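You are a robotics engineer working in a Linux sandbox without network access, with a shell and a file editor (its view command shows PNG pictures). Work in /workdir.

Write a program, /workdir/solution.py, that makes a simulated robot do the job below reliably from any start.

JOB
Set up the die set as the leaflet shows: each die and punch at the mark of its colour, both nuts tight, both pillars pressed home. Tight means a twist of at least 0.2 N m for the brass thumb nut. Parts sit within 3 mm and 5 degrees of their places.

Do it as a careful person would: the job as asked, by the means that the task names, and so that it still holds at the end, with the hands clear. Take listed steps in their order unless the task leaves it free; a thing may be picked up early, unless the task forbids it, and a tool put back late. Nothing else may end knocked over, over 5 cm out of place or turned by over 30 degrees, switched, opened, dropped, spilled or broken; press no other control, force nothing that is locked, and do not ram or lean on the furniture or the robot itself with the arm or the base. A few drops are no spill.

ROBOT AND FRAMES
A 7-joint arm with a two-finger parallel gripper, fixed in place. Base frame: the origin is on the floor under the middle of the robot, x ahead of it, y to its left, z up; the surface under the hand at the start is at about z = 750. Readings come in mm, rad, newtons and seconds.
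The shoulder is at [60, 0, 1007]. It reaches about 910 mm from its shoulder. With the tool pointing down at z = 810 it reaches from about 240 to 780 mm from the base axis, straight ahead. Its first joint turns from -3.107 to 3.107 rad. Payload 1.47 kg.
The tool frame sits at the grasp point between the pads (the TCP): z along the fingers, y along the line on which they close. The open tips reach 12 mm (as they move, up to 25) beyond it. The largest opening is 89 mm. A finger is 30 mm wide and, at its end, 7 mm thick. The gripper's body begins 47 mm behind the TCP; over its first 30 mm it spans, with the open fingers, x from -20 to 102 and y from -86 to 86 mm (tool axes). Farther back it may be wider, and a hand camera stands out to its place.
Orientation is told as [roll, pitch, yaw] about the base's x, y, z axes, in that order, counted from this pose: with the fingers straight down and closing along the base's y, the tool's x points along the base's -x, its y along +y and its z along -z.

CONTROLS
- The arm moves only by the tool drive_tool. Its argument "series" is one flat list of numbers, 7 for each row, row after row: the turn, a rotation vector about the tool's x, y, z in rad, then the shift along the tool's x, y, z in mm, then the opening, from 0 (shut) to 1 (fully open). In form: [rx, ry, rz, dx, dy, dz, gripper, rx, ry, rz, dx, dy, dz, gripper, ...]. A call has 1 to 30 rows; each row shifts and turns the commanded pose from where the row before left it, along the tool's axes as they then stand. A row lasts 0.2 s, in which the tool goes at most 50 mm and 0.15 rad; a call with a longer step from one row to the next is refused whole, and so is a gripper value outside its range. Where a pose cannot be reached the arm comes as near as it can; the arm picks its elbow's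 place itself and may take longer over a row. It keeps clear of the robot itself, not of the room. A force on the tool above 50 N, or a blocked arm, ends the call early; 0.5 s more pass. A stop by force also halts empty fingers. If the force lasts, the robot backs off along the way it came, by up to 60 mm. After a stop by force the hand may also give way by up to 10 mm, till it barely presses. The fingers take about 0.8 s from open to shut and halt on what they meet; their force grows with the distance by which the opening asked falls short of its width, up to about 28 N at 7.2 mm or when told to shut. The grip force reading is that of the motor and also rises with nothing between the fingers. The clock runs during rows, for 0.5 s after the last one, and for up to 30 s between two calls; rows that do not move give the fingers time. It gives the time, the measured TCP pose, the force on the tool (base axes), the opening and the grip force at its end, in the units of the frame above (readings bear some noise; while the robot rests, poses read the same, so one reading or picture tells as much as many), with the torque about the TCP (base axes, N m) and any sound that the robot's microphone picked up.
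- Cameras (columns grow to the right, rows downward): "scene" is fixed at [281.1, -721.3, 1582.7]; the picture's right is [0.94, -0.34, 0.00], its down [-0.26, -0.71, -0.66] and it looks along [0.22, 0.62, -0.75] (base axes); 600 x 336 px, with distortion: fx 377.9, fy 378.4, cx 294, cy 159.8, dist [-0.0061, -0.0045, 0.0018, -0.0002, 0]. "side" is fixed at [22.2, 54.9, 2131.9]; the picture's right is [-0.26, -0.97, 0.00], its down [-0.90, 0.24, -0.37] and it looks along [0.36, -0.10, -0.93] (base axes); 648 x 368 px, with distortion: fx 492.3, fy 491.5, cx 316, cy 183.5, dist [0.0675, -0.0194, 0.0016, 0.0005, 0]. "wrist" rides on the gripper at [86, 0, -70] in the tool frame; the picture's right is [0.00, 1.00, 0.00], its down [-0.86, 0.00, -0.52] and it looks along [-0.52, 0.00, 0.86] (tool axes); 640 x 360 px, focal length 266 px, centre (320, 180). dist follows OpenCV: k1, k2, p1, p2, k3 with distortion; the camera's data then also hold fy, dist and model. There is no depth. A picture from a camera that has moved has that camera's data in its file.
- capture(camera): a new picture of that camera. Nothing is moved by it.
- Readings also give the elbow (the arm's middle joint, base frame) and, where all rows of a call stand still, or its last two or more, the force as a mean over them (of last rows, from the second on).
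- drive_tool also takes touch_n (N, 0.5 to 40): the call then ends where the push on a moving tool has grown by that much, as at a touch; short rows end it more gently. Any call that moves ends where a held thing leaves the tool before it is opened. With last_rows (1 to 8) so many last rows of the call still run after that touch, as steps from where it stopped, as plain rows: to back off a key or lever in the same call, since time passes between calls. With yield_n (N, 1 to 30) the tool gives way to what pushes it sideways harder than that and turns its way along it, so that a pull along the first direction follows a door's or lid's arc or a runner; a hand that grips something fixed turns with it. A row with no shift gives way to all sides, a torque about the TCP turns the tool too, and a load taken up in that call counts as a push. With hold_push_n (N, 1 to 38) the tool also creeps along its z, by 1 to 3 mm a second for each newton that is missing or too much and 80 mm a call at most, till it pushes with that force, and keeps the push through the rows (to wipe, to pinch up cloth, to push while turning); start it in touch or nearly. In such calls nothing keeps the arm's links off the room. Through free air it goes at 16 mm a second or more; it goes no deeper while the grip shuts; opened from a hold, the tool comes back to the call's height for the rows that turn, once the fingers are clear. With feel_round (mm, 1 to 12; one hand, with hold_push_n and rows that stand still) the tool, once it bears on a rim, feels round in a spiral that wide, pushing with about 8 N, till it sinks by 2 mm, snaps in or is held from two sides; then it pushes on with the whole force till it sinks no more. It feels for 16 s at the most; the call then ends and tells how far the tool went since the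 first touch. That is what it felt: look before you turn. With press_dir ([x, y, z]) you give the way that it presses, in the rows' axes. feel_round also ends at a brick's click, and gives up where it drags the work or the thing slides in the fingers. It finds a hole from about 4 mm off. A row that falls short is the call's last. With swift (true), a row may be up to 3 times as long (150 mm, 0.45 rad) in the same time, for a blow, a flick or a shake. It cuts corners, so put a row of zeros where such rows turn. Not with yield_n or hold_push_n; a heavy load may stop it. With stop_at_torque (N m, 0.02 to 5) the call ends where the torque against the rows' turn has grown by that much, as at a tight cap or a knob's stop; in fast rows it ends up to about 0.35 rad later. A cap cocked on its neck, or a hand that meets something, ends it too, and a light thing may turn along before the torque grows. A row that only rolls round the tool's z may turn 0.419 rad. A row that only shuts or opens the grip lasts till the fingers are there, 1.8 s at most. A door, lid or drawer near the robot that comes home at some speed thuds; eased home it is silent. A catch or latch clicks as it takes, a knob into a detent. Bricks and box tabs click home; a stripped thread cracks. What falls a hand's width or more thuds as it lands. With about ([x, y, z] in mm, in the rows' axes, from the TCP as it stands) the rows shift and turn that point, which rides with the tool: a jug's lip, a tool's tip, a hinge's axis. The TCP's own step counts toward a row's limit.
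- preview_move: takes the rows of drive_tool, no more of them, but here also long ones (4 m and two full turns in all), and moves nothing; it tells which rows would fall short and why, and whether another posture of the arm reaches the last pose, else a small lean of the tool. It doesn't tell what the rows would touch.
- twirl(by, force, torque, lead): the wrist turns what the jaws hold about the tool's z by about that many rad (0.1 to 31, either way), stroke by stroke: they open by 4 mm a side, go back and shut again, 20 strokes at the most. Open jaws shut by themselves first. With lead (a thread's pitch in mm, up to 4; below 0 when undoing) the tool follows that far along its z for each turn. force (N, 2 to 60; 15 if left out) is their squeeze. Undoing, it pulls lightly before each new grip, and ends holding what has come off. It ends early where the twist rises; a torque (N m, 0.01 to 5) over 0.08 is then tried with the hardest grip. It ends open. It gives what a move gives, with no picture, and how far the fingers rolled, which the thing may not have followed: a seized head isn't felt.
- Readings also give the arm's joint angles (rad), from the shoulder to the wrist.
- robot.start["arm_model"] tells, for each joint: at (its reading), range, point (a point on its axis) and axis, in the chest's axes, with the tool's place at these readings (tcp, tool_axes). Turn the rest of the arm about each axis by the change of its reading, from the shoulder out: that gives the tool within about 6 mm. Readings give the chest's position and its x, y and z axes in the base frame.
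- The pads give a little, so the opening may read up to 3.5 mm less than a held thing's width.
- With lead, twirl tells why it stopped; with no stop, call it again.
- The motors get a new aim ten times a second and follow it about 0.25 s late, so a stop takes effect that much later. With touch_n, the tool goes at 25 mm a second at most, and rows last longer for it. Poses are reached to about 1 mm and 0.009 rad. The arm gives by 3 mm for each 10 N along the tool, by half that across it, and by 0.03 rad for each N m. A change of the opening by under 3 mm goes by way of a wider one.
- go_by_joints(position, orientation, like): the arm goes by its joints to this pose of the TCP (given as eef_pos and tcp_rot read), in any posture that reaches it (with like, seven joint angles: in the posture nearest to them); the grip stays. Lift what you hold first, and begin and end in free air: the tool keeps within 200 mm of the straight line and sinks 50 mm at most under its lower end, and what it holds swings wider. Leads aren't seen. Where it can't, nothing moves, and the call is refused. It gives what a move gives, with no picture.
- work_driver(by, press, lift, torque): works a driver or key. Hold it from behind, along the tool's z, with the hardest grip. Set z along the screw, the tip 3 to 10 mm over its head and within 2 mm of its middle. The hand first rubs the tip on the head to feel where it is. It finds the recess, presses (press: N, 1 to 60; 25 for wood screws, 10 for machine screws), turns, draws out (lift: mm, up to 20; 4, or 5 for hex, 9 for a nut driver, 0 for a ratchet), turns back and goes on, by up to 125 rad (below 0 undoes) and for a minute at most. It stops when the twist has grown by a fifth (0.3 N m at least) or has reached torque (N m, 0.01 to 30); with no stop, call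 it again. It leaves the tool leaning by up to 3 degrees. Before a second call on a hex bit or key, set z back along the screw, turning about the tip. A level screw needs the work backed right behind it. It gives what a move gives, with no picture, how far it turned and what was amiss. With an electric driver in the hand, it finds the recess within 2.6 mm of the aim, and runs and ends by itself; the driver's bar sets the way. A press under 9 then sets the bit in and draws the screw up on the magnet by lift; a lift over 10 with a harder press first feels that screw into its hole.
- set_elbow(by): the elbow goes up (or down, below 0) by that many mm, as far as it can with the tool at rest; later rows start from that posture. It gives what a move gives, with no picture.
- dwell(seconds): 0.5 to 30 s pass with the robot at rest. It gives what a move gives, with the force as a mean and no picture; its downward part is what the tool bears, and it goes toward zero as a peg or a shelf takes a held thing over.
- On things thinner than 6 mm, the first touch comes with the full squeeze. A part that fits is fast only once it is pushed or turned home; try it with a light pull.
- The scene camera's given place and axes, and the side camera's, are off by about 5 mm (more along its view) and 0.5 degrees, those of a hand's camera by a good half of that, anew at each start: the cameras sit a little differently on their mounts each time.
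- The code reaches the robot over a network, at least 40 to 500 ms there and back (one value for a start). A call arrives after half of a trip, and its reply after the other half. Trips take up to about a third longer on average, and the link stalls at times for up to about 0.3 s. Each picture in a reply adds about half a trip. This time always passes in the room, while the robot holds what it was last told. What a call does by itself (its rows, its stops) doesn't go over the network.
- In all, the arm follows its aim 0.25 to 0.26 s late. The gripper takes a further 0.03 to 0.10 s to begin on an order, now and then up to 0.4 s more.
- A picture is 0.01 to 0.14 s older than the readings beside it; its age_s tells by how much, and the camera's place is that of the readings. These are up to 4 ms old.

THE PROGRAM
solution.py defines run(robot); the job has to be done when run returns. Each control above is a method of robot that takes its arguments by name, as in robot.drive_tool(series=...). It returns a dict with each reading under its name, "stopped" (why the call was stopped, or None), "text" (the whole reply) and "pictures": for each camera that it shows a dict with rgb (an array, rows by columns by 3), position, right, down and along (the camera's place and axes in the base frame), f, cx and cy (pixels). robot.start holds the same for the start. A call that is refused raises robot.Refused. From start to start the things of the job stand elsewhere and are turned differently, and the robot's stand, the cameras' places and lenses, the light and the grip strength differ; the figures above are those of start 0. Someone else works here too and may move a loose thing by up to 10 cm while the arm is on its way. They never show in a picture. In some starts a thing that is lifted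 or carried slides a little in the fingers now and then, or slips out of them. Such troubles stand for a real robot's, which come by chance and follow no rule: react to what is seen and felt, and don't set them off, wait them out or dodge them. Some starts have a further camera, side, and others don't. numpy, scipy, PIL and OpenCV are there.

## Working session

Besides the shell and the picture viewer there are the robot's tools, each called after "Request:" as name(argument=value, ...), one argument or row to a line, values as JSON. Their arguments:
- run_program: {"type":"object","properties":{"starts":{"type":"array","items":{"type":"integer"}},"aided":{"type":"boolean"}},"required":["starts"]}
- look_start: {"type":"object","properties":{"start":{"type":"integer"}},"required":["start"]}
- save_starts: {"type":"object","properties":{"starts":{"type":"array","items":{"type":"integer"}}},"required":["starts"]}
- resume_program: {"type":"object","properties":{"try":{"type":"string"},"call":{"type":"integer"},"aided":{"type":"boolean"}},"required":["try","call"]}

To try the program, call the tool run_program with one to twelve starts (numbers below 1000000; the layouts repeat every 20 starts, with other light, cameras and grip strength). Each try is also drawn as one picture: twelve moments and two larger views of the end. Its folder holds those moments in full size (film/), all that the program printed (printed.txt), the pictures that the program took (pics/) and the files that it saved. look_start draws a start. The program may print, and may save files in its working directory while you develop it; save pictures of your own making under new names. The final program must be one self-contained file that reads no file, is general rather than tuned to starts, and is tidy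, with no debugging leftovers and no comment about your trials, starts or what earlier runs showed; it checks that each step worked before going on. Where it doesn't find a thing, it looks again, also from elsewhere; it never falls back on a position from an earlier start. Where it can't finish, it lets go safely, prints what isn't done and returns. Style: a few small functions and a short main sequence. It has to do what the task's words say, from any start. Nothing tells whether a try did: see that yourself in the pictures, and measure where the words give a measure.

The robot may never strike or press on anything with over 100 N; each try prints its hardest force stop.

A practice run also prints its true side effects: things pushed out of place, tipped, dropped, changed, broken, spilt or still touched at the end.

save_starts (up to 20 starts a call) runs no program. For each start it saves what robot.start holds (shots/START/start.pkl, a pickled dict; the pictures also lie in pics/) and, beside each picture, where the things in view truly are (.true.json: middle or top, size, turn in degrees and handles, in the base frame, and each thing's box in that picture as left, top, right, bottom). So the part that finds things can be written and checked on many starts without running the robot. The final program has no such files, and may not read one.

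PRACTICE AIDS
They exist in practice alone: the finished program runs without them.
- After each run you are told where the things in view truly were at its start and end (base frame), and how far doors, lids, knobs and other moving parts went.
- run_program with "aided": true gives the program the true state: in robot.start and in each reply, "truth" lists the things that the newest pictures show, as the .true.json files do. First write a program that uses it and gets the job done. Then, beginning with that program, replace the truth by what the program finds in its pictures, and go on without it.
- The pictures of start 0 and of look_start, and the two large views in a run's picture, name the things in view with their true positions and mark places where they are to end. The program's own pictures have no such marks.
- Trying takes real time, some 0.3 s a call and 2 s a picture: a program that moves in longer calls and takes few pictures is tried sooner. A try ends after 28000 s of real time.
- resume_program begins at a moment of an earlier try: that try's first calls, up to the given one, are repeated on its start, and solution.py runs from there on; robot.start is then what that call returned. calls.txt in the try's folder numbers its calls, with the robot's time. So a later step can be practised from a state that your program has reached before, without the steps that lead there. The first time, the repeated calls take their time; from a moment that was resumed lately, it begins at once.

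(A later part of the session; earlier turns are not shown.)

```bash
cd /workdir && cat dev/p5_plan.py dev/p6_cell.py
```

```text
# ---------------------------------------------------------------- planning

@lru_cache(64)
def hand_points(gap):
    """Points of the fingers, tips first, and of the rest of the hand, in the tool's frame."""
    def steps(a, b):
        return np.linspace(a, b, int(abs(b - a) / 12) + 2)
    fingers = [box(np.linspace(-15, 15, 7), side * (gap / 2 + np.linspace(0, thick, 3)), [tip_reach(gap) - back])
               for back in range(0, 56, 3) for side in (1, -1)
               for thick in [7.5 if back < 18 else 12.5 if back < 39 else 19]]
    knuckles = box(steps(-18, 18), steps(-gap / 2 - 40, gap / 2 + 40), (-33, -55, -75))
    camera = apply(CAMERA, box(steps(-14, 14), steps(-14, 14), (2, -12, -26)))
    rod, plug = np.linspace((40, 0, -115), (80, 0, -80), 6), box((-53, -42), steps(-22, 22), steps(-82, -132))
    barrel = [CIRCLE * ((38, 54, 0) if z > -190 else 60) + (6, 0, z) for z in steps(-85, -300)]
    return np.vstack(fingers), np.vstack([knuckles, camera, rod, plug, *barrel])


class Room:
    """Rates tool poses by the arm's strain and by how near the hand comes to things."""

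    def __init__(self, arm, parts):
        self.arm, self.relief = arm, Relief(parts)
        self.grown = {r: cv2.dilate(self.relief.top, cv2.getStructuringElement(cv2.MORPH_ELLIPSE, (2 * r + 1,) * 2))
                      for r in (1, 2, 4, 7, 14)}

    def headroom(self, points, *radii):
        """For each radius, the least height of the points over whatever stands that near them."""
        cells = self.relief.cells(points)
        return np.array([(points[..., 2] - self.grown[radius][cells]).min(-1) for radius in radii])

    def crowding(self, points, radii, easy, least):
        close, *wider = self.headroom(points, *radii)
        return ramp(-close, -easy, -least) + sum(max(0.7, 3 / r) * (room < least) for r, room in zip(radii[1:], wider))

    def rate(self, tools, gap, cost=0.0, limit=np.inf, level=True):
        """Adds what each tool pose costs, up to the limit. Only level jaws can come down round a part."""
        fingers, body = hand_points(gap)
        terms = (lambda T: ramp(np.arccos(np.clip(-T[:, 2, 2], -1, 1)), 0.5, 1.15),
                 lambda T: ramp(abs(T[:, 2, 1]) * level, 0, 0.33),
                 lambda T: self.crowding(apply(T, fingers[:42]), [1], 3, 1.2) + 0.03 * (1 - T[:, 0, 0]),
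                 lambda T: self.arm.strain(np.array([T, shift(0, 0, 100) @ T])).max(0),
                 lambda T: self.crowding(apply(T, fingers), (1, 2, 4, 7), 1.3, 1.2),
                 lambda T: self.crowding(apply(T, body), (7, 14), 12, 3))
        cost = cost + np.zeros(len(tools))
        for term in terms:
            live = cost < limit
            if live.any():
                cost[live] += term(tools[live])
        return cost

    def roomy_spots(self, near):
        """Two level places on the board or the table, well away from everything and not far from a point."""
        spots = box(range(-270, -90, 10), range(-300, 340, 10), [0])
        spots[:, 2] = self.relief.under(spots)
        bumps = cv2.morphologyEx(self.relief.top, cv2.MORPH_GRADIENT, np.ones((3, 3)))
        space = ndimage.distance_transform_edt((bumps == 0) & (self.relief.top <= BOARD))[self.relief.cells(spots)]
        merit = np.minimum(space, 55) - 0.03 * abs(norm(spots - near, axis=1) - 100) + 0.03 * spots[:, 0]
        first = spots[merit.argmax()]
        return [shift(*first), shift(*spots[np.argmax(merit - 20 * (norm(spots - first, axis=1) < 150))])]

    def raised(self, T, height):
        """The way up from pose T to this height, drawing in only as far as the arm needs."""
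        inward, way = -unit((self.arm.kit @ T)[:3, 3] * (1, 1, 0)), []
        for rise in np.unique(np.clip(height - T[2, 3], 0, (50, 100, 400))):
            tops = np.array([shift(*inward * draw + rise * Z) @ T for draw in range(0, 150, 10)])
            way.append(tops[np.isfinite(self.arm.strain(tops)).argmax()])
        return way

    def route(self, A, B, points):
        """The way up from A, and down to B, that takes these points of the hand well over everything."""
        for height in range(80, 400, 15):
            up, down = self.raised(A, height), self.raised(B, height)[::-1]
            across = inv(self.arm.kit) @ glide(self.arm.kit @ up[-1], self.arm.kit @ down[0], 10)
            swept = apply(np.array([up[-1], *across]), points)
            if self.headroom(swept, 14).min() > 16 and swept[..., 2].min() > 80:
                break
        return up, down


def side_grasps(shape):
    """Grips across one of the shape's drums, or across its slab."""
    def within(tool, points, half_width, length):
        x, _, z = apply(inv(tool), points).T
        return np.sum((abs(x) < half_width) & (z < length))
    tall = shape.height > 60
    for radius, low, high, _ in [(shape.slab[0], 0, 12, None)] if shape.slab else shape.drums:
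        middles = range(low + 15, high - 15, 10) if high - low > 50 else [(low + high) / 2]
        axis, reach = np.outer(np.arange(low + 0.25, high, 0.5), Z), tip_reach(2 * radius)
        wider = shape.points[abs(shape.points[:, 0]) > radius + 1]
        for middle, pitch, x, depth in product(middles, np.radians(range(-180, 180, 5)),
                                               range(-12, 13, 6 if tall else 3), (-2, 0, 2, 4, 6, 8, 11)):
            G = shift(0, 0, middle) @ hand_down(np.pi / 2) @ turn(Y * pitch) @ shift(-x, 0, depth - reach)
            held, in_the_way = within(G, axis, 13.7, reach - 2.8) / 2, within(G, wider, 17.5, reach + 2.5)
            if held >= 3 and not in_the_way and not (tall and apply(inv(G), shape.points)[:, 2].min() < -33):
                loose = (6 / held) ** 2 + tall * (15 / held + abs(middle - shape.height / 2) / 30)
                awkward = abs(pitch) + abs(x) / 20 + depth / 50 + 2 * (radius < shape.radius)
                yield loose + awkward, G, 2 * radius


def end_grasps(shape):
    """Grips on the end faces of a short part, or on those of its head, over the shank."""
    thinnest = shape.drums[0][0]
    low, depths = (0, (0, 3, 6)) if thinnest > 5 else (shape.neck, [-shape.drums[-2][0]])
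    width = shape.height - low
    for x, depth in product(range(-10, 11, 5), depths):
        G = shift(0, 0, low + width / 2) @ turn(X * np.pi / 2) @ shift(-x, 0, depth - tip_reach(width))
        yield 5 + abs(x) / 20 - depth / 5, G, width


@lru_cache(None)
def grasps(shape):
    """The ways to grip a shape, as (cost, the tool's pose in the shape's frame, width), best first."""
    return sorted([*side_grasps(shape), *(() if shape.long else end_grasps(shape))], key=lambda grasp: grasp[0])


@dataclass
class Plan:
    """Where the tool takes a part and where it leaves it, how it holds it, and how deep the part goes in."""
    cost: float = np.inf
    take: np.ndarray = None
    leave: np.ndarray = None
    grasp: np.ndarray = None
    width: float = 0
    depth: float = 0
    final: bool = False


def improve(best, room, part, goals, handicap):
    """The cheapest plan that leaves the part at one of these goals, if it beats the best so far."""
    shape = part.shape
    spins = np.array([turn(Z * a) for a in np.radians(range(0, 360, 180 if shape.slab else 10))])
    pose = part.pose if shape.slab else part.pose @ turn(Z * np.arctan2(part.pose[2, 1], part.pose[2, 0]))
    poses = [pose] + [pose @ shift(0, 0, shape.height) @ turn(Y * np.pi)] * shape.reversible
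    asides = [0] if shape.long else [0, 2, -2] + [4, -4] * int(abs(pose[2, 2]) < 0.5)
    starts, start_costs = map(np.array, zip(*[(T @ spin @ shift(aside, 0, 0), 0.5 * abs(aside))
                                              for T, spin, aside in product(poses, spins, asides)]))
    ends, end_costs, depths = map(np.array, zip(*[
        (shift(0, 0, drop) @ T, 0.3 * drop + depth * bool(shape.long and handicap), depth - drop)
        for goal in goals for T in goal @ spins
        for depth in -room.headroom(apply(T, shape.points), 2) for drop in np.arange(0, np.clip(depth - 6, 4, 10), 3)]))
    for cost, G, width in grasps(shape):
        cost += part.failed_widths.count(width) ** 2 / 2
        if handicap + cost < best.cost:
            take = room.rate(starts @ G, width + 7, handicap + cost + start_costs, best.cost)
            if take.min() < best.cost:
                total = room.rate(ends @ G, width + 5, take.min() + end_costs, best.cost)
                end = total.argmin()
                if total[end] < best.cost:
                    tools = starts[take.argmin()] @ G, ends[end] @ G
                    best = Plan(total[end] - 0.2, *tools, G, width, depths[end], final=not handicap)
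    return best


def make_plan(room, part, aside=False):
    """A plan that seats the part or else brings it to a roomy place, upright or on its side."""
    shape, spots = part.shape, room.roomy_spots(part.head)
    racked = [shift(x, y, BOARD) for x, y in RACK_HOLES if room.headroom(np.array([[x, y, 40]]), 14) > 0]
    standing = racked if part.kind == "punch" else spots
    lying = [spot @ shift(0, 0, -shape.lowest(T)) @ T for spot in spots for T in shape.tipped if not shape.slab]
    seats = [] if aside else [shift(0, 0, THREAD * (part.kind == "nut")) @ part.goal]
    plan = Plan()
    for goals, handicap in ((seats, 0), (standing, 3 + 2 * part.stops), (lying, 7 + 4 * part.stops)):
        goals = [T for T in goals if not handicap or apart(shape, T, part.pose) > 10]
        plan = improve(plan, room, part, goals, handicap) if goals else plan
    return plan if plan.width else None


def plan_roll(room, part):
    """Where the shut fingers come down on a lying part, and the stroke that rolls it out of a tight spot."""
    def clutter(way):
        return room.grown[7][room.relief.cells(part.head + np.outer(range(8, 30), way))].sum()
    across = unit(np.cross(Z, part.pose[:3, 2]))
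    way = min((across, -across), key=clutter)
    leans = [0 * X, *(0.15 * CIRCLE[::2]), *(0.3 * CIRCLE[::2])]
    tools, costs, strokes = map(np.array, zip(*[
        (shift(*part.head + ahead * way) @ turn(lean) @ hand_down(np.arctan2(way[1], way[0]) + yaw)
         @ shift(0, 0, -tip_reach(0) - part.shape.radius), 0.4 * ahead + 3 * norm(lean), 2 * (12 - ahead) * way)
        for ahead, lean, yaw in product((0, 3, 6), leans, (0, np.pi))]))
    costs = room.rate(tools, 0, costs)
    if np.isinf(costs.min()) or abs(part.pose[2, 2]) > 0.5:
        raise Trouble("there is no room to grip it")
    return tools[costs.argmin()], strokes[costs.argmin()]


# ---------------------------------------------------------------- looking round

class Bench:
    """The arm, the parts and what is known of where they are."""

    def __init__(self, robot):
        self.arm, self.parts, self.leaflet = Arm(robot), [], Part("leaflet", "paper", None, done=True)
        self.upset = False  # whether a mishap may have moved things

    def others(self, *without):
        return [p for p in self.parts if p not in without and p.pose is not None]

    def travel(self, goal, opening, part=None, held=None, tolerance=0):
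        """Takes the tool up, across and down to the goal; with a part in the fingers, more gently."""
        arm, room = self.arm, Room(self.arm, self.others(part))
        load = [apply(held, part.shape.points[::3]) + slide * Z for slide in (0, part.shape.height / 4)] if part else []
        points = np.vstack([*hand_points(round(max(arm.gap, opening))), *load])
        for again in (False, True):
            up, down = room.route(arm.wanted, goal, points)
            arm.move(*up, down[0], step=25 if part else 40)
            arm.raise_elbow()
            if again or not arm.flipped():
                break
            log("FLIPPED", arm.joints)  # dev
            arm.home()
        arm.opening = opening
        if not arm.move(*down, goal, step=20, touch=12 if part else None):
            raise Trouble("it met something on the way down")
        arm.true_up(tolerance)

    def snap(self):
        return View(self.arm, self.arm.robot.capture(camera="wrist")["pictures"]["wrist"])

    def look(self, point, distance, outward=0.0, leftward=0.0, roll=0.0):
        """A view of the point from above, slanting as asked, or from as near there as the arm can get."""
        room = Room(self.arm, self.others())
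        x, y, _ = apply(self.arm.kit, np.array(point))[0] - SHOULDER
        ahead = np.arctan2(y, x)
        upright = hand_down(np.pi + ahead + roll) @ turn(0.36 * Y) @ CAMERA
        upright[:3, 3] = 0
        choices = box(range(0, 200, 20), np.arange(-0.8, 1.3, 0.1), [0])
        slants = unit(Z + np.outer(outward - choices[:, 1], heading(ahead)) + leftward * heading(ahead + np.pi / 2))
        tools = np.array([shift(*point + (distance + back) * slant) @ swing(Z, slant) @ upright @ inv(CAMERA)
                          for back, slant in zip(choices[:, 0], slants)])
        cost = abs(choices) @ (0.02, 5, 0) + room.rate(shift(0, 0, -25) @ tools, 10, level=False)
        if np.isinf(cost.min()):
            raise Trouble("the place is out of sight")
        self.travel(tools[cost.argmin()], 10, tolerance=3)
        return self.snap()

    def overview(self, offset=0):
        rows = ((70, 0, range(-360, 500, 160)), (-100, 0.1, range(440, -400, -200)), (-250, 0.3, range(-300, 500, 170)))
        return [self.look(np.array([x - offset / 2, y + offset, 0]), 300, slant) for x, slant, ys in rows for y in ys]

    def close_views(self, point, colour, distance=200):
        """At least three good views of the point, not all from one plane."""
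        views = []
        for slant in ((0.1, 0.5), (-0.5, 0), (0.1, -0.5), (0.55, 0), (-0.4, -0.5), (-0.4, 0.5)):
            sights = [unit(view.pose[:3, 3] - point) for view in views if view.sees(point, colour)]
            if len(sights) < 3 or len(views) == 3 and abs(np.linalg.det(sights)) < 0.1:
                views.append(self.look(point, distance, *slant))
        return views

    def find_kit(self):
        """Finds the base by its marks and measures it; gives the marks' colours and views of the whole table."""
        arm = self.arm
        arm.home()
        for x, y, slant in ((0, 0, 0), (0, 150, 0.2), (0, -150, 0.2), (-120, 0, 0.3), (80, 0, -0.2)):
            view = self.look(np.array([x, y, 0]), 370, slant)
            kit, colours = find_marks(view)
            if colours:
                break
        else:
            raise Trouble("the die base is not to be seen")
        arm.kit = arm.kit @ kit
        self.parts = [Part("pillar", "dark", None, shift(*seat)) for seat in PILLAR_SEATS[:2]]
        ways = ((0.3, 0, 0), (-0.1, -0.3, -1.9), (-0.3, 0, 0), (-0.1, 0.3, 1.9))
        views = [view] + [self.look(np.array([-38, 0, BASE_TOP]), 200, *way) for way in ways] + self.overview()
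        score = calibrate(arm, base_shape(colours), views)
        log("kit", arm.kit[:3, 3], rotvec(arm.kit) * 1000, colours, round(score, 2))  # dev
        if score < DOUBTFUL:
            raise Trouble("the die base could not be measured")
        return colours, views

    def survey(self):
        """Finds the kit, the leaflet and the parts; gives the leaflet's steps."""
        colours, views = self.find_kit()
        steps = leaflet(colours)
        self.leaflet.pose = find_leaflet(views)
        self.parts = [self.leaflet] + [part for step in steps for part in step]
        self.locate(views)
        return steps

    def locate_round(self, parts, views):
        """Shares out the lumps of one colour among these parts, after a closer look at those in doubt."""
        def fits(spot, views):
            return {kind: best_fit(SHAPES[kind], colour, resting_poses(SHAPES[kind], spot), views)
                    for kind in {part.kind for part in parts}}

        def top(found):
            return max(score for score, _ in found.values())

        def ranked(spots):
            """Best first, without the poor ones and those that repeat a better one."""
            kept = []
            for found in sorted(spots, key=top, reverse=True):
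                kind = max(found, key=lambda kind: found[kind][0])
                score, head = found[kind][0], apply(found[kind][1], SHAPES[kind].head * Z)[0]
                if score > 0.3 and all(norm(head - other) > 17 for other in known + [spot[1] for spot in kept]):
                    kept.append((score > PLAIN and sum(s > score - 0.12 for s, _ in found.values()) == 1, head, found))
            return kept
        colour, known = parts[0].colour, [p.head for p in self.others(*parts)]
        lumps = find_lumps(views, colour, Relief(self.others(*parts)))[:len(parts) + (12 if colour == "dark" else 3)]
        spots = ranked([fits(lump, views) for lump in lumps])[:len(parts) + 2]
        log("  lumps", colour, [(h.round().tolist(), {k: round(float(s), 2) for k, (s, _) in f.items()}) for _, h, f in spots])  # dev
        checked = [found for plain, _, found in spots if plain]
        for plain, head, _ in spots:
            if not plain and sum(top(found) > 0.58 for *_, found in ranked(checked)) < len(parts):
                checked.append(fits(head, self.close_views(head, colour)))
                log("   close", head.round(), {k: round(float(s), 2) for k, (s, _) in checked[-1].items()})  # dev
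        spots = [found for *_, found in ranked(checked)]
        scores = np.array([[found[part.kind][0] for found in spots] for part in parts])
        for i, j in zip(*linear_sum_assignment(scores, maximize=True)):
            if scores[i, j] > max(DOUBTFUL, scores[:, j].max() - 0.1):
                parts[i].pose = spots[j][parts[i].kind][1]

    def locate(self, views):
        """Looks in these views for every part whose place is unknown."""
        lost = [part for part in self.parts if part.pose is None]
        for part in lost:
            if part.shape.long:
                score, T = fit_long(part.shape, [part.goal] if part.shape.slab else [], views, Relief(self.others()))
                part.pose = T if score > POOR else None
        for colour in (*HUES, "dark"):
            parts = [part for part in lost if part.colour == colour and not part.shape.long]
            if parts:
                self.locate_round(parts, views)

    def measure(self, part, tries=2):
        """Takes the part's pose from views aimed right at it; False if it is not to be seen there."""
        aim, views = part.head, self.close_views(part.head, part.colour)
        if part.shape.long:
            guesses = [part.pose @ swing(Z, part.pose[2, :3]), part.pose]
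            score, T = fit_long(part.shape, guesses, views, Relief(self.others(part)))
        else:
            score, T = fit_round(part.shape, part.colour, aim, views)
            log("  round", part, round(score, 2))  # dev
        part.pose = T
        if tries > 1 and score > POOR and norm(part.head - aim) > 15:
            return self.measure(part, tries - 1)
        if score < (FAIR if part.shape.long else DOUBTFUL):
            part.pose = None
        return part.pose is not None

    def inspect(self, part):
        """Measures the part; if it is not where it was, searches round there, then everywhere."""
        last = np.zeros(3) if part.pose is None else part.head * (1, 1, 0)
        for search in (lambda: self.close_views(last, "dark", 300), self.overview, lambda: self.overview(60), None):
            if part.pose is not None and self.measure(part):
                log_pose(self, part, "inspect")  # dev
                return
            if search:
                self.locate(search())
        raise Trouble("it is not to be found")

    def take_stock(self):
        """Finds again the loose parts that are no longer where they were, and doubts such placed ones."""
        self.upset, views = False, self.overview(30)
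        for part in self.others(self.leaflet):
            covered = Relief(self.others(part)).under(part.head) > part.head[2]
            if not (part.done and covered) and not still_there(part, views):
                log("GONE", part)  # dev
                part.pose, part.done = part.pose if part.done else None, False
        self.locate(views)
```

```bash
cd /workdir && cat dev/p3_see.py dev/p4_find.py
```

```text
# ---------------------------------------------------------------- seeing

CAMERA = shift(86.2, 0, -69.6) @ turn(-0.5434 * Y) @ turn(np.pi / 2 * Z)
STROKES = [np.uint8((abs(cells @ across) < 0.55) & (norm(cells, axis=2) < 25))
           for cells in [box(range(-25, 26), range(-25, 26), [0]).reshape(51, 51, 3)] for across in CIRCLE[:10]]


class View:
    """A picture of the hand camera, with one layer for each look."""

    def __init__(self, arm, picture):
        self.arm, self.layers = arm, self.split(np.asarray(picture["rgb"], np.float32))
        self.rgb = picture["rgb"]  # dev
        self.focal, self.centre = picture["f"], np.array([picture["cx"], picture["cy"]]) - 0.5
        self.given = np.eye(4)
        axes = np.transpose([picture[name] for name in ("right", "down", "along")])
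        self.given[:3, :3] = Rotation.from_matrix(axes).as_matrix()
        self.given[:3, 3] = arm.measured[:3, 3] - self.given[:3, :3] @ inv(CAMERA)[:3, 3]
        self.clear = self.beside_fingers(arm.gap)

    def beside_fingers(self, gap):
        clear = np.zeros_like(self.layers["dark"])
        clear[2:-2, 2:-2] = 1
        for side, (near, far, thick) in product((1, -1), ((-0.7, 19, 9), (18, 41, 14), (39, 55, 21), (52, 66, 45))):
            ys, zs = side * (gap / 2 + np.array([-0.7, thick])), tip_reach(gap) - np.array([near, far])
            pixels = self.pixels(apply(inv(CAMERA @ self.arm.mount), box((-15.7, 15.7), ys, zs)))
            cv2.fillConvexPoly(clear, cv2.convexHull(pixels.round().astype(np.int32)), 0)
        return clear

    @staticmethod
    def split(rgb):
        grey = rgb.mean(2)
        plain = (np.ptp(rgb, axis=2) < 0.3 * grey) & (grey > 40) & (grey < 135)
        if plain.sum() > 5000:
            rgb = rgb / np.median(rgb[plain] / grey[plain, None], 0)
        hue = cv2.cvtColor(cv2.GaussianBlur(rgb, (0, 0), 0.6), cv2.COLOR_RGB2HSV)[..., 0]
        chroma = np.maximum(np.ptp(rgb, axis=2) - 0.17 * rgb.min(2) - 4, 0)
        layers = {"dark": 100 * np.log(280 / (cv2.GaussianBlur(grey, (0, 0), 0.5) + 25)), "light": rgb.max(2)}
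        for name, middle in HUES.items():
            width, gain = (12, 1) if middle < 90 else (35, 1.6)
            layers[name] = gain * chroma * np.clip((width - abs((hue - middle + 180) % 360 - 180)) / 3, 0, 1)
        layers = {name: cv2.convertScaleAbs(layer) for name, layer in layers.items()}
        smooth = cv2.medianBlur(layers["dark"], 3)
        for name, layer, part in (("blot", smooth, np.s_[:]), ("glint", 255 - smooth, np.s_[13:-13, 13:-13])):
            layers[name] = layer - np.max([cv2.morphologyEx(layer, cv2.MORPH_OPEN, line[part]) for line in STROKES], 0)
        return layers

    @property
    def pose(self):
        return inv(self.arm.kit) @ self.given @ self.arm.mount

    def pixels(self, local):
        return local[..., :2] / np.maximum(local[..., 2:], 1) * self.focal + self.centre

    def project(self, points):
        local = apply(inv(self.pose), points.reshape(-1, 3))
        return self.pixels(local).astype(np.float32).reshape(*points.shape[:-1], 2)

    def sees(self, point, colour):
        """Whether a thing there is in the picture and, if it may be brass, not white with glare."""
        ring = self.project(point + 10 * CIRCLE)
        glare = colour == "yellow" and np.mean(sample(self.layers["dark"], ring) < 12) > 0.25
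        return sample(self.clear, ring).mean() > 0.7 and not glare

    def mask(self, colour, pixels):
        """How surely these pixels show the colour, from 0 to 1."""
        full = {"dark": 35, "glint": 20}.get(colour) or 0.3 * sample(self.layers["light"], pixels) + 8
        return np.minimum(sample(self.layers["blot" if colour == "dark" else colour], pixels) / full, 1)


def sample(layer, pixels):
    values = cv2.remap(layer, pixels.reshape(len(pixels), -1, 2), None, cv2.INTER_LINEAR)
    return values.reshape(pixels.shape[:-1]).astype(np.float32)


def outline(shape, T, view):
    """The edge samples that the view can see: their places, the ways across them, their looks."""
    eye = apply(inv(T), view.pose[:3, 3])[0]
    sight = unit(eye - shape.points)
    wall, face = (shape.outs * sight).sum(1), (shape.faces * sight).sum(1)
    shown = np.flatnonzero(np.where(shape.side, abs(wall) < 0.087 * norm(sight[:, :2], axis=1),
                                    np.where(shape.rim, (wall > 0) != (face > 0), face > 0.35)))
    points, sight = shape.points[shown], sight[shown]
    across = unit(np.cross(sight, shape.tangents[shown]))
    across *= np.sign((across * (shape.outs + shape.faces * shape.rim[:, None])[shown]).sum(1))[:, None]
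    rays = points[:, None] + sight[:, None] * np.array([2, 4, 7, 11, 16, 22, 29, 38])[:, None]
    world, off_axis, heights = apply(T, rays), norm(rays[..., :2], axis=2), rays[..., 2]
    hidden = world[..., 2] < GROUND.under(world) - 3
    for radius, low, high, _ in shape.drums:
        hidden |= (off_axis < radius - 0.6) & (heights > low + 0.6) & (heights < high - 0.6)
    points, across = apply(T, points), across @ T[:3, :3].T
    ends = view.project(points[:, None] + across[:, None] * np.array([-1.5, 1.5])[:, None])
    keep = ~hidden.any(1) & (sample(view.clear, ends).min(1) > 0)
    return points[keep], across[keep], shape.looks[shown][keep]


def find_edges(shape, colour, T, view, span):
    """For each visible sample: how far across it the picture's edge lies, how plain that is (0 to 1), its weight."""
    points, across, looks = outline(shape, T, view)
    offsets, plain = np.zeros((2, len(points)))
    steps = np.linspace(-span, span, 31)
    pixel = norm(points - view.pose[:3, 3], axis=1)[:, None] / view.focal
    for look in set(looks):
        which = np.flatnonzero(looks == look)
        outward = (-1.2 if look == "bare" else 1.2) * pixel[which]
        inner, outer = (view.project(points[which, None] + across[which, None] * way[..., None])
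                        for way in (steps - outward, steps + outward))
        name = {"colour": colour, "bare": colour, "steel": "dark", "brass": "dark"}.get(look, look)
        inside = sample(view.layers[name], inner)
        drop = (inside - sample(view.layers[name], outer)) * sample(view.clear, inner) * sample(view.clear, outer)
        drop = abs(drop) if look in ("steel", "brass") else np.maximum(drop, 0)
        best = np.argmax(drop * np.exp(-(steps / span) ** 2), 1)
        rows = np.arange(len(which))
        peak = drop[rows, best]
        near = np.maximum(drop - 0.7 * peak[:, None], 1e-9) * (abs(steps - steps[best, None]) < 2 * pixel[which])
        offsets[which] = near @ steps / near.sum(1)
        plain[which] = np.minimum(peak / (16 if name == "dark" else 0.3 * inside[rows, best] + 8), 1)
    return points, across, offsets, plain, np.where(np.isin(looks, ("steel", "brass")) & (colour != "dark"), 0.3, 1)


# The ways in which a fit may move, one to a row: so far along, and about, x, y and z.
FREE = np.diag([20.0, 20, 20, 1, 1, 1])
UNTILTED, LEVEL = FREE[[0, 1, 2, 5]], FREE[[0, 1, 5]]


def solve(rows, offsets, weights, play, span):
    """The small motion, within the given play, that explains the offsets."""
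    rows, amounts = rows @ play.T, np.zeros(len(play))
    for scale in (1, 0.5, 0.25):
        weighted = rows.T * weights / (1 + ((offsets - rows @ amounts) / (scale * span)) ** 2) ** 2
        amounts = np.linalg.solve(weighted @ rows + span ** 2 * np.eye(len(play)), weighted @ offsets)
    return amounts @ play


def fit(shape, colour, T, views, play=FREE, spans=(7, 5, 4, 3, 2, 2)):
    """Moves pose T till the shape's edges lie on the pictures'; gives it with the share that do."""
    for span in spans:
        found = [find_edges(shape, colour, T, view, span) for view in views]
        if sum(len(edges[0]) for edges in found) < 12:
            return T, 0.0
        points, across, offsets, plain, weights = map(np.concatenate, zip(*found))
        middle = points.mean(0)
        rows = np.hstack([across, np.cross(points - middle, across)])
        motion = solve(rows, offsets, plain * weights, play, span)
        T = shift(*middle + motion[:3]) @ turn(motion[3:]) @ shift(*-middle) @ T
    return T, np.average(plain * np.exp(-(offsets - rows @ motion) ** 2), weights=weights)


def find_marks(view):
    """The kit's pose in the present frame, and the marks' colours in the order of POCKETS."""
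    grid = np.stack(np.meshgrid(np.arange(-300, 300), np.arange(-450, 450), [0], indexing="ij"), -1)[:, :, 0]
    grid = grid + view.pose[:3, 3] * (1, 1, 0) + BASE_TOP * Z
    spots = []
    for colour in COLOURS:
        flat = view.mask(colour, view.project(grid)) > 0.5
        _, _, stats, middles = cv2.connectedComponentsWithStats(flat.astype(np.uint8))
        spots.append([grid[0, 0, :2] + m[::-1] for s, m in zip(stats, middles) if 180 < s[4] < 560])
    for row in map(np.array, product(*spots)):
        order = np.argsort(-row[:, 1])
        along = unit(row[order[0]] - row[order[3]])
        if abs(row[order] - row.mean(0) - np.outer(POCKETS, along)).max() < 3:
            kit = shift(*row.mean(0), 0) @ turn(Z * np.arctan2(-along[0], along[1])) @ shift(38, 0, 0)
            return kit, [COLOURS[i] for i in order]
    return None, None


def base_shape(colours):
    holes = [(13.5, y, BASE_TOP, "dark") for y in POCKETS] + [(8, y, BASE_TOP, "dark") for y in PILLAR_HOLES]
    marks = [(-38, y, BASE_TOP, 7, 12, colour) for y, colour in zip(POCKETS, colours)]
    return Shape(circles=holes, rectangles=[(0, 0, BASE_TOP, 48, 140, "steel"), *marks])


def calibrate(arm, base, views):
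    """Fits the kit's frame and the camera's mount together; gives the share of edges that fit."""
    play = np.diag([20, 20, 20, 0, 0, 1, 8, 8, 8, 0.03, 0.03, 0.03])
    for span in (7, 5, 3, 2, 1.5, 1.5):
        found = [find_edges(base, None, np.eye(4), view, span) for view in views]
        rows = []
        for view, (points, across, *_) in zip(views, found):
            R, eye = view.pose[:3, :3], view.pose[:3, 3]
            rows.append(np.hstack([across, np.cross(points, across), -across @ R, -np.cross(points - eye, across) @ R]))
        rows, (_, _, offsets, plain, _) = np.vstack(rows), map(np.concatenate, zip(*found))
        motion = solve(rows, offsets, plain, play, span)
        arm.kit = arm.kit @ shift(*motion[:3]) @ turn(motion[3:6])
        arm.mount = arm.mount @ shift(*motion[6:9]) @ turn(motion[9:])
    return float(np.mean(plain * np.exp(-(offsets - rows @ motion) ** 2)))


# ---------------------------------------------------------------- finding the parts

PLAIN, FAIR, DOUBTFUL, POOR = 0.7, 0.54, 0.45, 0.38  # shares of a shape's edges that a fit must explain


def table_grid(step, heights):
    return np.stack(np.meshgrid(np.arange(-430, 200, step), np.arange(-480, 600, step), heights, indexing="ij"), -1)


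def blend(views, grid, reading, doubt=0.1):
    """The mean over the views of a reading at the grid's points, with the nearer views counting more."""
    total, weight = 0, doubt
    for view in views:
        pixels = view.project(grid)
        trust = sample(view.clear, pixels) * np.minimum(330 / norm(grid - view.pose[:3, 3], axis=-1), 1) ** 6
        total, weight = total + trust * reading(view, pixels), weight + trust
    return total / weight


def peaks(values, grid):
    """The grid's points where the values are highest, no two above or next to one another."""
    spots = []
    while len(spots) < 14 and values.max() > 0.03:
        spots.append(grid[np.unravel_index(values.argmax(), values.shape)])
        values[norm(grid[:, :, 0, :2] - spots[-1][:2], axis=2) < 22] = 0
    return spots


def find_lumps(views, colour, relief):
    """The places at which the views agree on a lump of this colour above the relief, plainest first."""
    grid = table_grid(4, np.arange(2, 100, 4))
    mask = blend(views, grid, lambda view, pixels: view.mask(colour, pixels))
    return peaks(ndimage.gaussian_filter(mask ** 3 * relief.free(grid), (1.8, 1.8, 1.2), mode="constant"), grid)


def find_posts(views, relief):
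    """The places on the relief over which the views agree on the bright top of a standing pillar."""
    feet = table_grid(2, [-3.0, 0.0])
    feet[..., 2] += relief.under(feet)
    mask = blend(views, feet + PILLAR_LENGTH * Z, lambda view, pixels: view.mask("glint", pixels), doubt=2)
    return peaks(ndimage.gaussian_filter(mask, (1, 1, 0)), feet)


def find_bars(views, half_x, half_y, relief):
    """Poses of level rectangles of this size, above the relief, whose sides show as edges that run no farther."""
    heights, found = (10, 21, 32, 45), []
    grid = table_grid(2, heights)

    def slopes(view, pixels):
        flat = sample(view.layers["dark"], pixels)
        slope = sum(way * np.gradient(flat, axis=axis) for axis, way in enumerate((1, 1j)))
        return slope ** 2 / (abs(slope) ** 2 + 36)
    edges = blend(views, grid, slopes) * relief.free(grid)
    side = np.pad(np.full((1, half_y), 1 / half_y), ((0, 0), (15, 15)), constant_values=-0.02)
    ticks = np.arange(-640, 640, 2)
    square = box(ticks, ticks, [0]).reshape(len(ticks), -1, 3)
    for angle in np.radians(np.arange(0, 180, 2)):
        turned = apply(turn(Z * angle), square)
        cells = np.float32((turned - grid[0, 0, 0])[..., 1::-1] / 2)
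        for level, height in enumerate(heights):
            aligned = sample(np.float32((edges[..., level] * np.exp(-2j * angle)).real), cells)
            sides = cv2.dilate(cv2.filter2D(aligned, -1, side), np.ones((3, 1)))
            ends = cv2.dilate(cv2.blur(-aligned, (1, half_x)), np.ones((1, 7)))
            score = (np.minimum(np.roll(sides, half_x // 2, 0), np.roll(sides, -half_x // 2, 0))
                     + 0.2 * (np.roll(ends, half_y // 2, 1) + np.roll(ends, -half_y // 2, 1)))
            for _ in range(3):
                i, j = np.unravel_index(score.argmax(), score.shape)
                found.append((score[i, j], shift(*turned[i, j, :2], height) @ turn(Z * angle)))
                cv2.circle(score, (int(j), int(i)), 20, 0, -1)
    bars = []
    for _, T in sorted(found, key=lambda f: -f[0])[:300]:
        if all(norm((T - B)[:3, 3]) > 9 or abs(T[:3, 0] @ B[:3, 1]) > 0.1 for B in bars):
            bars.append(T)
    return bars[:25]


def overlap(shape, colour, T, views):
    """How well the part's coloured silhouette and the pictures' patches of that colour cover each other."""
    both = either = 1e-9
    for view in views:
        eye, middle = apply(inv(T), view.pose[:3, 3])[0], view.project(apply(T, shape.head * Z))[0]
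        scale = view.focal / norm(eye - shape.head * Z) / 2
        patches = [(radius, (low, high), look != "steel") for radius, low, high, look in shape.drums]
        patches = patches if eye[2] > shape.neck else patches[::-1]
        if eye[2] > shape.height and "bare" in shape.looks:
            patches.append((8, [shape.height], False))
        drawn = np.zeros((96, 96), np.uint8)
        for radius, ends, coloured in patches:
            rims = view.project(apply(T, np.vstack([radius * CIRCLE + z * Z for z in ends])))
            cv2.fillConvexPoly(drawn, cv2.convexHull(np.int32((rims - middle) / scale + 48.5)), int(coloured))
        pixels = np.float32((np.indices((96, 96)).T - 48) * scale + middle)
        near, mask = cv2.dilate(drawn, np.ones((17, 17))) * sample(view.clear, pixels), view.mask(colour, pixels) > 0.6
        both, either = both + (near * (drawn & mask)).sum(), either + (near * (drawn | mask)).sum()
    return both / (either + 1)


def sheen(T, view):
    """How well a pillar shines: standing, by its top; lying, by a streak of its length that the collar breaks."""
    if T[2, 2] > 0.9:
        return view.mask("glint", view.project(apply(T, 3 * CIRCLE + PILLAR_LENGTH * Z))).mean()
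    along, across = np.arange(-26, PILLAR_LENGTH + 26, 2), unit(np.cross(T[:3, 2], view.pose[:3, 3] - T[:3, 3]))
    strip = apply(T, np.outer(along, Z))[:, None] + np.outer(range(-7, 8), across)
    dark = sample(view.layers["dark"], view.project(strip))
    flanks = np.minimum(np.maximum.accumulate(dark, 1), np.maximum.accumulate(dark[:, ::-1], 1)[:, ::-1])
    streak = np.clip((flanks - dark).sum(1) / 60 - 0.2, 0, 1)
    collar, shaft = (abs(np.diff(dark[abs(along - z) < 8, 3:-3], axis=0)).mean() + 1 for z in (18, PILLAR_LENGTH - 18))
    return min(streak[14:-14].mean() - max(streak[:10].mean(), streak[-10:].mean()) / 2, 1.2 * (1 - shaft / collar))


def resting_poses(shape, spot):
    """The ways in which a round part rests on a level surface, with its head's middle at the spot."""
    yaws = np.radians(range(0, 180 if shape.reversible else 360, 30))
    lying = [turn(Z * yaw) @ turn(Y * (np.pi / 2 - shape.lying_tilt)) for yaw in yaws]
    standing = [np.eye(4)] + [turn(Y * np.pi)] * (not shape.reversible)
    return [shift(*spot) @ T @ shift(0, 0, -shape.head) for T in standing + lying]


def long_poses(shape, views, relief):
    """The poses in which the views suggest a plate or a pillar."""
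    if shape.slab:
        return [T @ shift(0, 0, -12) for T in find_bars(views, *shape.slab[:2], relief)]
    feet = [*PILLAR_SEATS + 4 * Z, *find_posts(views, relief)]
    standing = [shift(*foot) for foot in feet if relief.free(foot + 80 * Z)]
    return standing + [T @ tipped for T in find_bars(views, 4, 55, relief) for tipped in shape.tipped]


def seats_under(T):
    """The hole, if any, in which a pillar of this pose stands."""
    return [seat for seat in PILLAR_SEATS if T[2, 2] > 0.96 and norm((apply(T, 16 * Z)[0] - seat)[:2]) < 6]


def on_foot(T, relief):
    """The fitted pose of an upright pillar, set down in the hole that it is in or on what lies under it."""
    top = apply(T, PILLAR_LENGTH * Z)[0]
    for seat in seats_under(T):
        return shift(*seat) @ swing(Z, unit(top - seat))
    return shift(*top[:2], relief.under(top + 5 * CIRCLE).max())


def unlikely(shape, T):
    """A penalty for a pose that floats in the air or is sunk into the kit."""
    points = apply(T, shape.points)
    above = points[:, 2] - GROUND.under(points)
    sunk = np.mean(above[shape.points[:, 2] > shape.neck] < -3)
    return 0.1 * (above.min() > 5) + 0.1 * (points[:, 2].min() < -4) + 0.5 * sunk


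def nearest(views, point, colour):
    return sorted((v for v in views if v.sees(point, colour)), key=lambda v: norm(v.pose[:3, 3] - point))[:4]


def best_fit(shape, colour, guesses, views):
    """The best fit from these level poses, as (score, pose). Resting flat on board or table is favoured."""
    def rated(bonus, T, score):
        if not shape.long:
            score += (0.25 if colour == "dark" else 0.5) * (overlap(shape, colour, T, views) ** 2 - score)
        elif not shape.slab:
            shine = sum(sheen(T, view) for view in views) / max(3, len(views))
            score += 0.4 * (shine - score) + 0.08 * len(seats_under(T))
        return score + bonus - unlikely(shape, T), T
    head, found = apply(guesses[0], shape.head * Z)[0], [(0, guesses[0])]
    views = nearest(views, head, colour)
    rough = [rated(0, *fit(shape, colour, T, views, UNTILTED, (7, 5, 3))) for T in guesses if len(views) > 1]
    for _, T in sorted(rough, key=lambda f: -f[0])[:3]:
        found.append(rated(0, *fit(shape, colour, T, views, FREE, (12, 9) * bool(shape.slab) + (7, 5, 4, 3, 2, 2))))
        found.append(rated(0.02, *fit(shape, colour, T, views, UNTILTED, (3, 2, 2))))
        T = found[-1][1]
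        for rise in (-shape.lowest(T), BOARD - shape.lowest(T)):
            if abs(rise) < 4:
                found.append(rated(0.05, *fit(shape, colour, shift(0, 0, rise) @ T, views, LEVEL, (3, 2, 2))))
    return max(found, key=lambda f: f[0])


def fit_round(shape, colour, spot, views):
    """The best fit of a round part near the spot; which way it points is told only from right at its place."""
    found = []
    while len(found) < 3:
        found.append(best_fit(shape, colour, resting_poses(shape, spot), views))
        last, spot = spot, apply(found[-1][1], shape.head * Z)[0]
        if norm(spot - last) < 2:
            break
    if all(score < PLAIN for score, _ in found):
        found += [best_fit(shape, colour, [T], views) for T in resting_poses(shape, spot)]
    return max(found, key=lambda f: f[0])


def fit_long(shape, guesses, views, relief):
    """The best fit of a plate or pillar: where it is guessed, else wherever the views suggest it."""
    def add(groups):
        fits = (best_fit(shape, "dark", poses, views) for poses in groups)
        found.extend((score, T) for score, T in fits if shape.slab or relief.free(apply(T, shape.head * Z)[0]))
        found.sort(key=lambda f: -f[0])
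    found = [(0, np.eye(4))]
    add([T] for T in guesses)
    if shape.slab or found[0][0] < PLAIN:
        add([T] for T in long_poses(shape, views, relief))
    if not shape.slab and found[0][0] < PLAIN:
        nudges = [shift(0, 0, pivot + along) @ turn((a, b, 0)) @ shift(0, 0, -pivot)
                  for pivot, along in product((20, 80), (0, 14, -14))
                  for a, b in ((0.15, 0), (-0.15, 0), (0, 0.15), (0, -0.15), (0.35, 0), (-0.35, 0))]
        add([T @ nudges for _, T in found if T[2, 2] < 0.7 or seats_under(T)][:6])
    score, T = found[0]
    log("  bar", round(score, 2))  # dev
    return score, T if shape.slab or T[2, 2] < 0.96 else on_foot(T, relief)


def still_there(part, views):
    return fit(part.shape, part.colour, part.pose, nearest(views, part.head, part.colour), LEVEL)[1] > 0.3


def find_leaflet(views):
    """The pose of the leaflet, which leans back behind the board."""
    leaning = turn(-np.pi / 2 * Z) @ turn(1.08 * X) @ shift(0, 150, -12)
    fits = [fit(SHAPES["leaflet"], "paper", shift(*foot) @ leaning, views, LEVEL, (16, 12, 8, 5, 3))
            for foot in box((106, 118, 130, 142), range(-90, 170, 20), [0])]
    return max(fits, key=lambda f: f[1])[0]
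```

```bash
cd /workdir && cat dev/build.sh; dev/build.sh final; awk 'length>120{print FILENAME": "FNR": "length}' solution.py; grep -n "log\b\|log(\|# dev\|pickle\|open(" solution.py; wc -l solution.py; cat dev/mock.py | head -60
```

```text
#!/bin/bash
# build.sh final | dev | x_NAME
cd /workdir
if [ "$1" = final ]; then cat dev/p[0-9]*.py | grep -v '# dev$' > solution.py
elif [ "$1" = dev ]; then cat dev/p[0-9]*.py dev/x_log.py > solution.py
else cat dev/p[0-9]*.py dev/x_log.py dev/$1.py > solution.py; fi
python3 -m py_compile solution.py && wc -l solution.py; rm -rf __pycache__
1367 solution.py
444:        layers = {"dark": 100 * np.log(280 / (cv2.GaussianBlur(grey, (0, 0), 0.5) + 25)), "light": rgb.max(2)}
1367 solution.py
# smoke test of solution.py: perfect arm, recorded pictures (nearest camera pose), stubbed close measurement
import sys,os,json,glob,numpy as np,runpy,time
from PIL import Image
from scipy.spatial.transform import Rotation as R
RUN='/workdir/runs/'+(sys.argv[1] if len(sys.argv)>1 else '018_start51')
os.makedirs('/tmp/mock',exist_ok=True); os.chdir('/tmp/mock'); os.system('rm -f *')
G={'__name__':'__main__'}; exec(compile(open('/workdir/solution.py').read(),'/workdir/solution.py','exec'),G)
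F=sorted(glob.glob(RUN+'/pics/*wrist.json'),key=lambda f:int(f.split('/')[-1].split('_')[0]))[1:]
rng=np.random.default_rng(1)
class Robot:
    class Refused(Exception): pass
    def __init__(s): s.T=G['shift'](392,0,1065)@G['hand_down'](0); s.gap=88.7; s.t=0; s.n=0; s.w=0; s.start=s.r()
    def r(s,stopped=None,text=''):
        s.t+=1
        return {'t':s.t,'eef_pos':s.T[:3,3].tolist(),'tcp_rot':R.from_matrix((s.T@G['hand_down'](0))[:3,:3]).as_euler('xyz').tolist(),'finger_gap':s.gap,'ft_force':[0,0,0],'ft_torque':[0,0,0],'joint angles':[0,0,rng.random()*.4,1.6,0,1.6,0],'stopped':stopped,'text':text}
    def drive_tool(s,series,touch_n=None,hold_push_n=None,feel_round=None,press_dir=None,yield_n=None):
        json.dumps([series,touch_n,hold_push_n,feel_round,press_dir]); A=np.reshape(series,(-1,7)); assert 1<=len(A)<=30
        for a in A:
            assert (np.linalg.norm(a[:3])<=.15 or abs(a[[0,1,3,4,5]]).max()<1e-9) and np.linalg.norm(a[3:6])<=50 and 0<=a[6]<=1,a
            s.T=s.T@G['shift'](*a[3:6])@G['turn'](a[:3])
        if hold_push_n==14: s.T[2,3]+=4
        if A[-1,6]>0: s.w=0
        s.gap=max(s.w,A[-1,6]*88.8); return s.r(text='heard: snap')
    def go_by_joints(s,position,orientation,like):
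        json.dumps([position,orientation,like]); s.T=G['shift'](*position); s.T[:3,:3]=R.from_euler('xyz',orientation).as_matrix(); s.T=s.T@G['hand_down'](0); return s.r()
    def set_elbow(s,by): return s.r()
    def twirl(s,by,lead,torque,force=15): s.gap=39; return s.r('the twist at the wrist rose to the torque asked for' if rng.random()<.5 else None)
    def capture(s,camera):
        f=F[s.n%30]; s.n+=1; p=json.load(open(f)); p['rgb']=np.array(Image.open(f[:-4]+'png').convert('RGB'))
        Rm=np.transpose([p[k] for k in("right","down","along")]); B.arm.measured=B.arm.measured.copy(); B.arm.measured[:3,3]=np.array(p['position'])+Rm@np.linalg.inv(G['CAMERA'])[:3,3]
        return {'pictures':{'wrist':p}}
rob=Robot(); Bench,Arm=G['Bench'],G['Arm']
_i=Bench.__init__
def init(s,r):
    global B; B=s; _i(s,r)
Bench.__init__=init
_m=Bench.measure; seen=set()
def measure(s,part,tries=2):
    if tries<2: return _m(s,part,tries)
    if part.kind not in seen: seen.add(part.kind); T=part.pose; _m(s,part); part.pose=T
    for up in (0,7.5):
        g=G['shift'](0,0,up)@part.goal
        if np.linalg.norm((part.head-g[:3,3])[:2])<3 and (part.kind!='nut' or up or part.pose is part.goal): part.pose=g; break
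    return True
Bench.measure=measure
_p=G['pick']; _g=Arm.grip; N=[0]
def pick(b,part,plan):
    N[0]+=1; b.arm.w=0 if N[0] in(2,3) else plan.width; return _p(b,part,plan)
def grip(s,o):
    if o==0: rob.w=s.w
    _g(s,o)
_c=G['come_down_on']
def cdo(b,part,*a): b.arm.w=25.4; return _c(b,part,*a)
G['come_down_on']=cdo
_k=Arm.caught; Arm.caught=lambda s:_k(s) or True
G['pick']=pick; Arm.grip=grip
t=time.time(); G['run'](rob); print('calls',rob.t,'pictures',rob.n,round(time.time()-t),'s')
```

```bash
cd /workdir && cat dev/x_slip.py; cat tmp/tr.sh; for s in 23 24 29 35 37 39; do echo "== $s"; cat runs/030_start$s/printed.txt | tail -32; ls runs/030_start$s; done
```

```text
S=dict(rows=None,rng=None,near=False,n={})
_pick,_drive,_grip,_stock,_run=pick,Arm.drive,Arm.grip,Bench.take_stock,run
def pick(b,part,plan):
    h=_pick(b,part,plan); n=S['n'].get(id(part),0)
    p={'die':.35,'spacer':.6,'sleeve':.4,'punch':.5}.get(part.kind,.7)
    if S['rng'].random()<p and n<(2 if part.shape.slab else 1): S['rows']=int(S['rng'].uniform(5,42)); S['part']=part
    return h
def grip(s,o): S['rows']=None; _grip(s,o)
def drive(s,steps,**k):
    if S['rows'] is None or k.get('hold_push_n'): return _drive(s,steps,**k)
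    n=S['rows']
    if n>=len(steps): S['rows']-=len(steps); return _drive(s,steps,**k)
    S['rows']=None; n=min(n,27); steps=(list(steps)+[np.eye(4)]*3)[:n+3]
    rows=[[*rotvec(T),*T[:3,3],(s.gap+7)/FULL_GAP*(i>=n)] for i,T in enumerate(steps)]
    s.call('drive_tool',series=np.ravel(rows).tolist(),touch_n=k.get('touch_n')); s.opening=s.gap; s.relax()
    log('EVENT drop',S['part'],s.pose[:3,3]); S['n'][id(S['part'])]=S['n'].get(id(S['part']),0)+1; S['near']=norm(s.pose[:2,3])<150
    s.rise(30); _grip(s,0)
    return dict(s.reply,stopped='let fall')
def stock(b):
    b.upset=False
    if S['near'] or S['rng'].random()<.15: _stock(b)
Arm.grip,Arm.drive,Bench.take_stock=grip,drive,stock
_print=print
def print(*a,**k):
    if k or 'let fall' not in a[0]: _print(*a,**k)
def assemble(bench, steps):
    steps = [sorted(step, key=lambda p: p.pose is None or p.pose[2, 2] > 0.9) for step in steps]
    for _ in range(170):
        waiting = next(filter(None, ([part for part in step if not part.done] for step in steps)), None)
        if not waiting or time.time()-T0>6000: return
        part=min(waiting, key=lambda part: part.troubles // 3)
        if part.troubles>=6 or part.stops>5:
            _print('GIVEN UP',part); log('GIVEN UP',part); pickle.dump([(p.kind,p.colour,p.goal,p.pose,p.done) for p in bench.parts],open(f'parts_{part.kind}.pkl','wb'))
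            if part.kind in('spacer','guide plate','sleeve'): return
            for st in steps:
                if part in st: st.remove(part)
            continue
        attempt(bench, part)
def run(robot):
    S['rng']=np.random.default_rng(int(abs(robot.start.get('pictures',{'scene':{'position':[1]}})['scene']['position'][0])*10))
    _run(robot); _print('drops',sum(S['n'].values()))
#!/bin/bash
# tr.sh run pattern before after
grep -B${3:-4} -A${4:-1} -E "TROUBLE.*$2" runs/$1/log.txt | sed -e 's/ cpu[0-9]* wall[0-9]*//; s/stopped in row \([0-9]*\): the force on the tool changed.*/touch@\1/; s/stopped in row 10: it sank.*; /sank /; s/  */ /g' | cut -c1-170
== 23
green die: stopped in row 2: the held thing left the tool; the commanded pose is now the measured one
nut: there is no room to grip it
nut: there is no room to grip it
nut: there is no room to grip it
nut: there is no room to grip it
nut: there is no room to grip it
GIVEN UP nut
pillar: it would not go in
pillar: stopped in row 8: the held thing left the tool; the commanded pose is now the measured one
sleeve: the grip missed
sleeve: the fingers met something
sleeve: the fingers met something
Not done: nut
drops 11
all.txt
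calls.txt
film
film.png
hand.pkl
log.txt
parts_nut.pkl
pics
printed.txt
solution.py
== 24
green die: it is not to be found
green die: it is not to be found
green die: it is not to be found
green die: it is not to be found
green die: it is not to be found
GIVEN UP green die
spacer: the fingers met something
spacer: the fingers met something
spacer: the fingers met something
spacer: the fingers met something
spacer: the fingers met something
GIVEN UP spacer
Not done: green die, spacer, guide plate, nut, nut, pillar, pillar, sleeve, sleeve, sleeve, sleeve, red punch, yellow punch, green punch, blue punch, striker plate
drops 4
all.txt
calls.txt
film
film.png
hand.pkl
log.txt
parts_die.pkl
parts_spacer.pkl
pics
printed.txt
solution.py
== 29
red die: stopped in row 10: the held thing left the tool; the commanded pose is now the measured one
guide plate: there is no room to grip it
guide plate: there is no room to grip it
guide plate: there is no room to grip it
guide plate: there is no room to grip it
guide plate: there is no room to grip it
GIVEN UP guide plate
Not done: guide plate, nut, nut, pillar, pillar, sleeve, sleeve, sleeve, sleeve, red punch, yellow punch, green punch, blue punch, striker plate
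drops 1
all.txt
calls.txt
film
film.png
hand.pkl
log.txt
parts_guide plate.pkl
pics
printed.txt
solution.py
== 35
striker plate: it is not to be found
striker plate: there is no room to grip it
striker plate: there is no room to grip it
striker plate: there is no room to grip it
GIVEN UP striker plate
Not done: striker plate
drops 12
all.txt
calls.txt
film
film.png
hand.pkl
log.txt
parts_striker plate.pkl
pics
printed.txt
solution.py
== 37
yellow die: stopped in row 12: the held thing left the tool; the commanded pose is now the measured one
yellow die: the grip missed
red punch: the grip missed
striker plate: there is no room to grip it
striker plate: there is no room to grip it
striker plate: there is no room to grip it
striker plate: there is no room to grip it
striker plate: there is no room to grip it
GIVEN UP striker plate
Not done: striker plate
drops 13
all.txt
calls.txt
film
film.png
hand.pkl
log.txt
parts_striker plate.pkl
pics
printed.txt
solution.py
== 39
pillar: there is no room to grip it
pillar: there is no room to grip it
pillar: the grip missed
pillar: the grip missed
pillar: it is not to be found
pillar: it is not to be found
pillar: it is not to be found
pillar: it is not to be found
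pillar: it is not to be found
pillar: it is not to be found
GIVEN UP pillar
GIVEN UP pillar
striker plate: it slid past its place
Not done: pillar, pillar, striker plate
drops 12
all.txt
calls.txt
film
film.png
hand.pkl
log.txt
parts_pillar.pkl
pics
printed.txt
solution.py
```

```bash
cd /workdir; cp -r dev tmp/dev_bak31; dev/build.sh final; OMP_NUM_THREADS=1 timeout 560 python3 -u dev/mock.py
```

```text
1367 solution.py
yellow die: the grip missed
yellow die: the grip missed
The die set is put together.
calls 626 pictures 111 157 s
```

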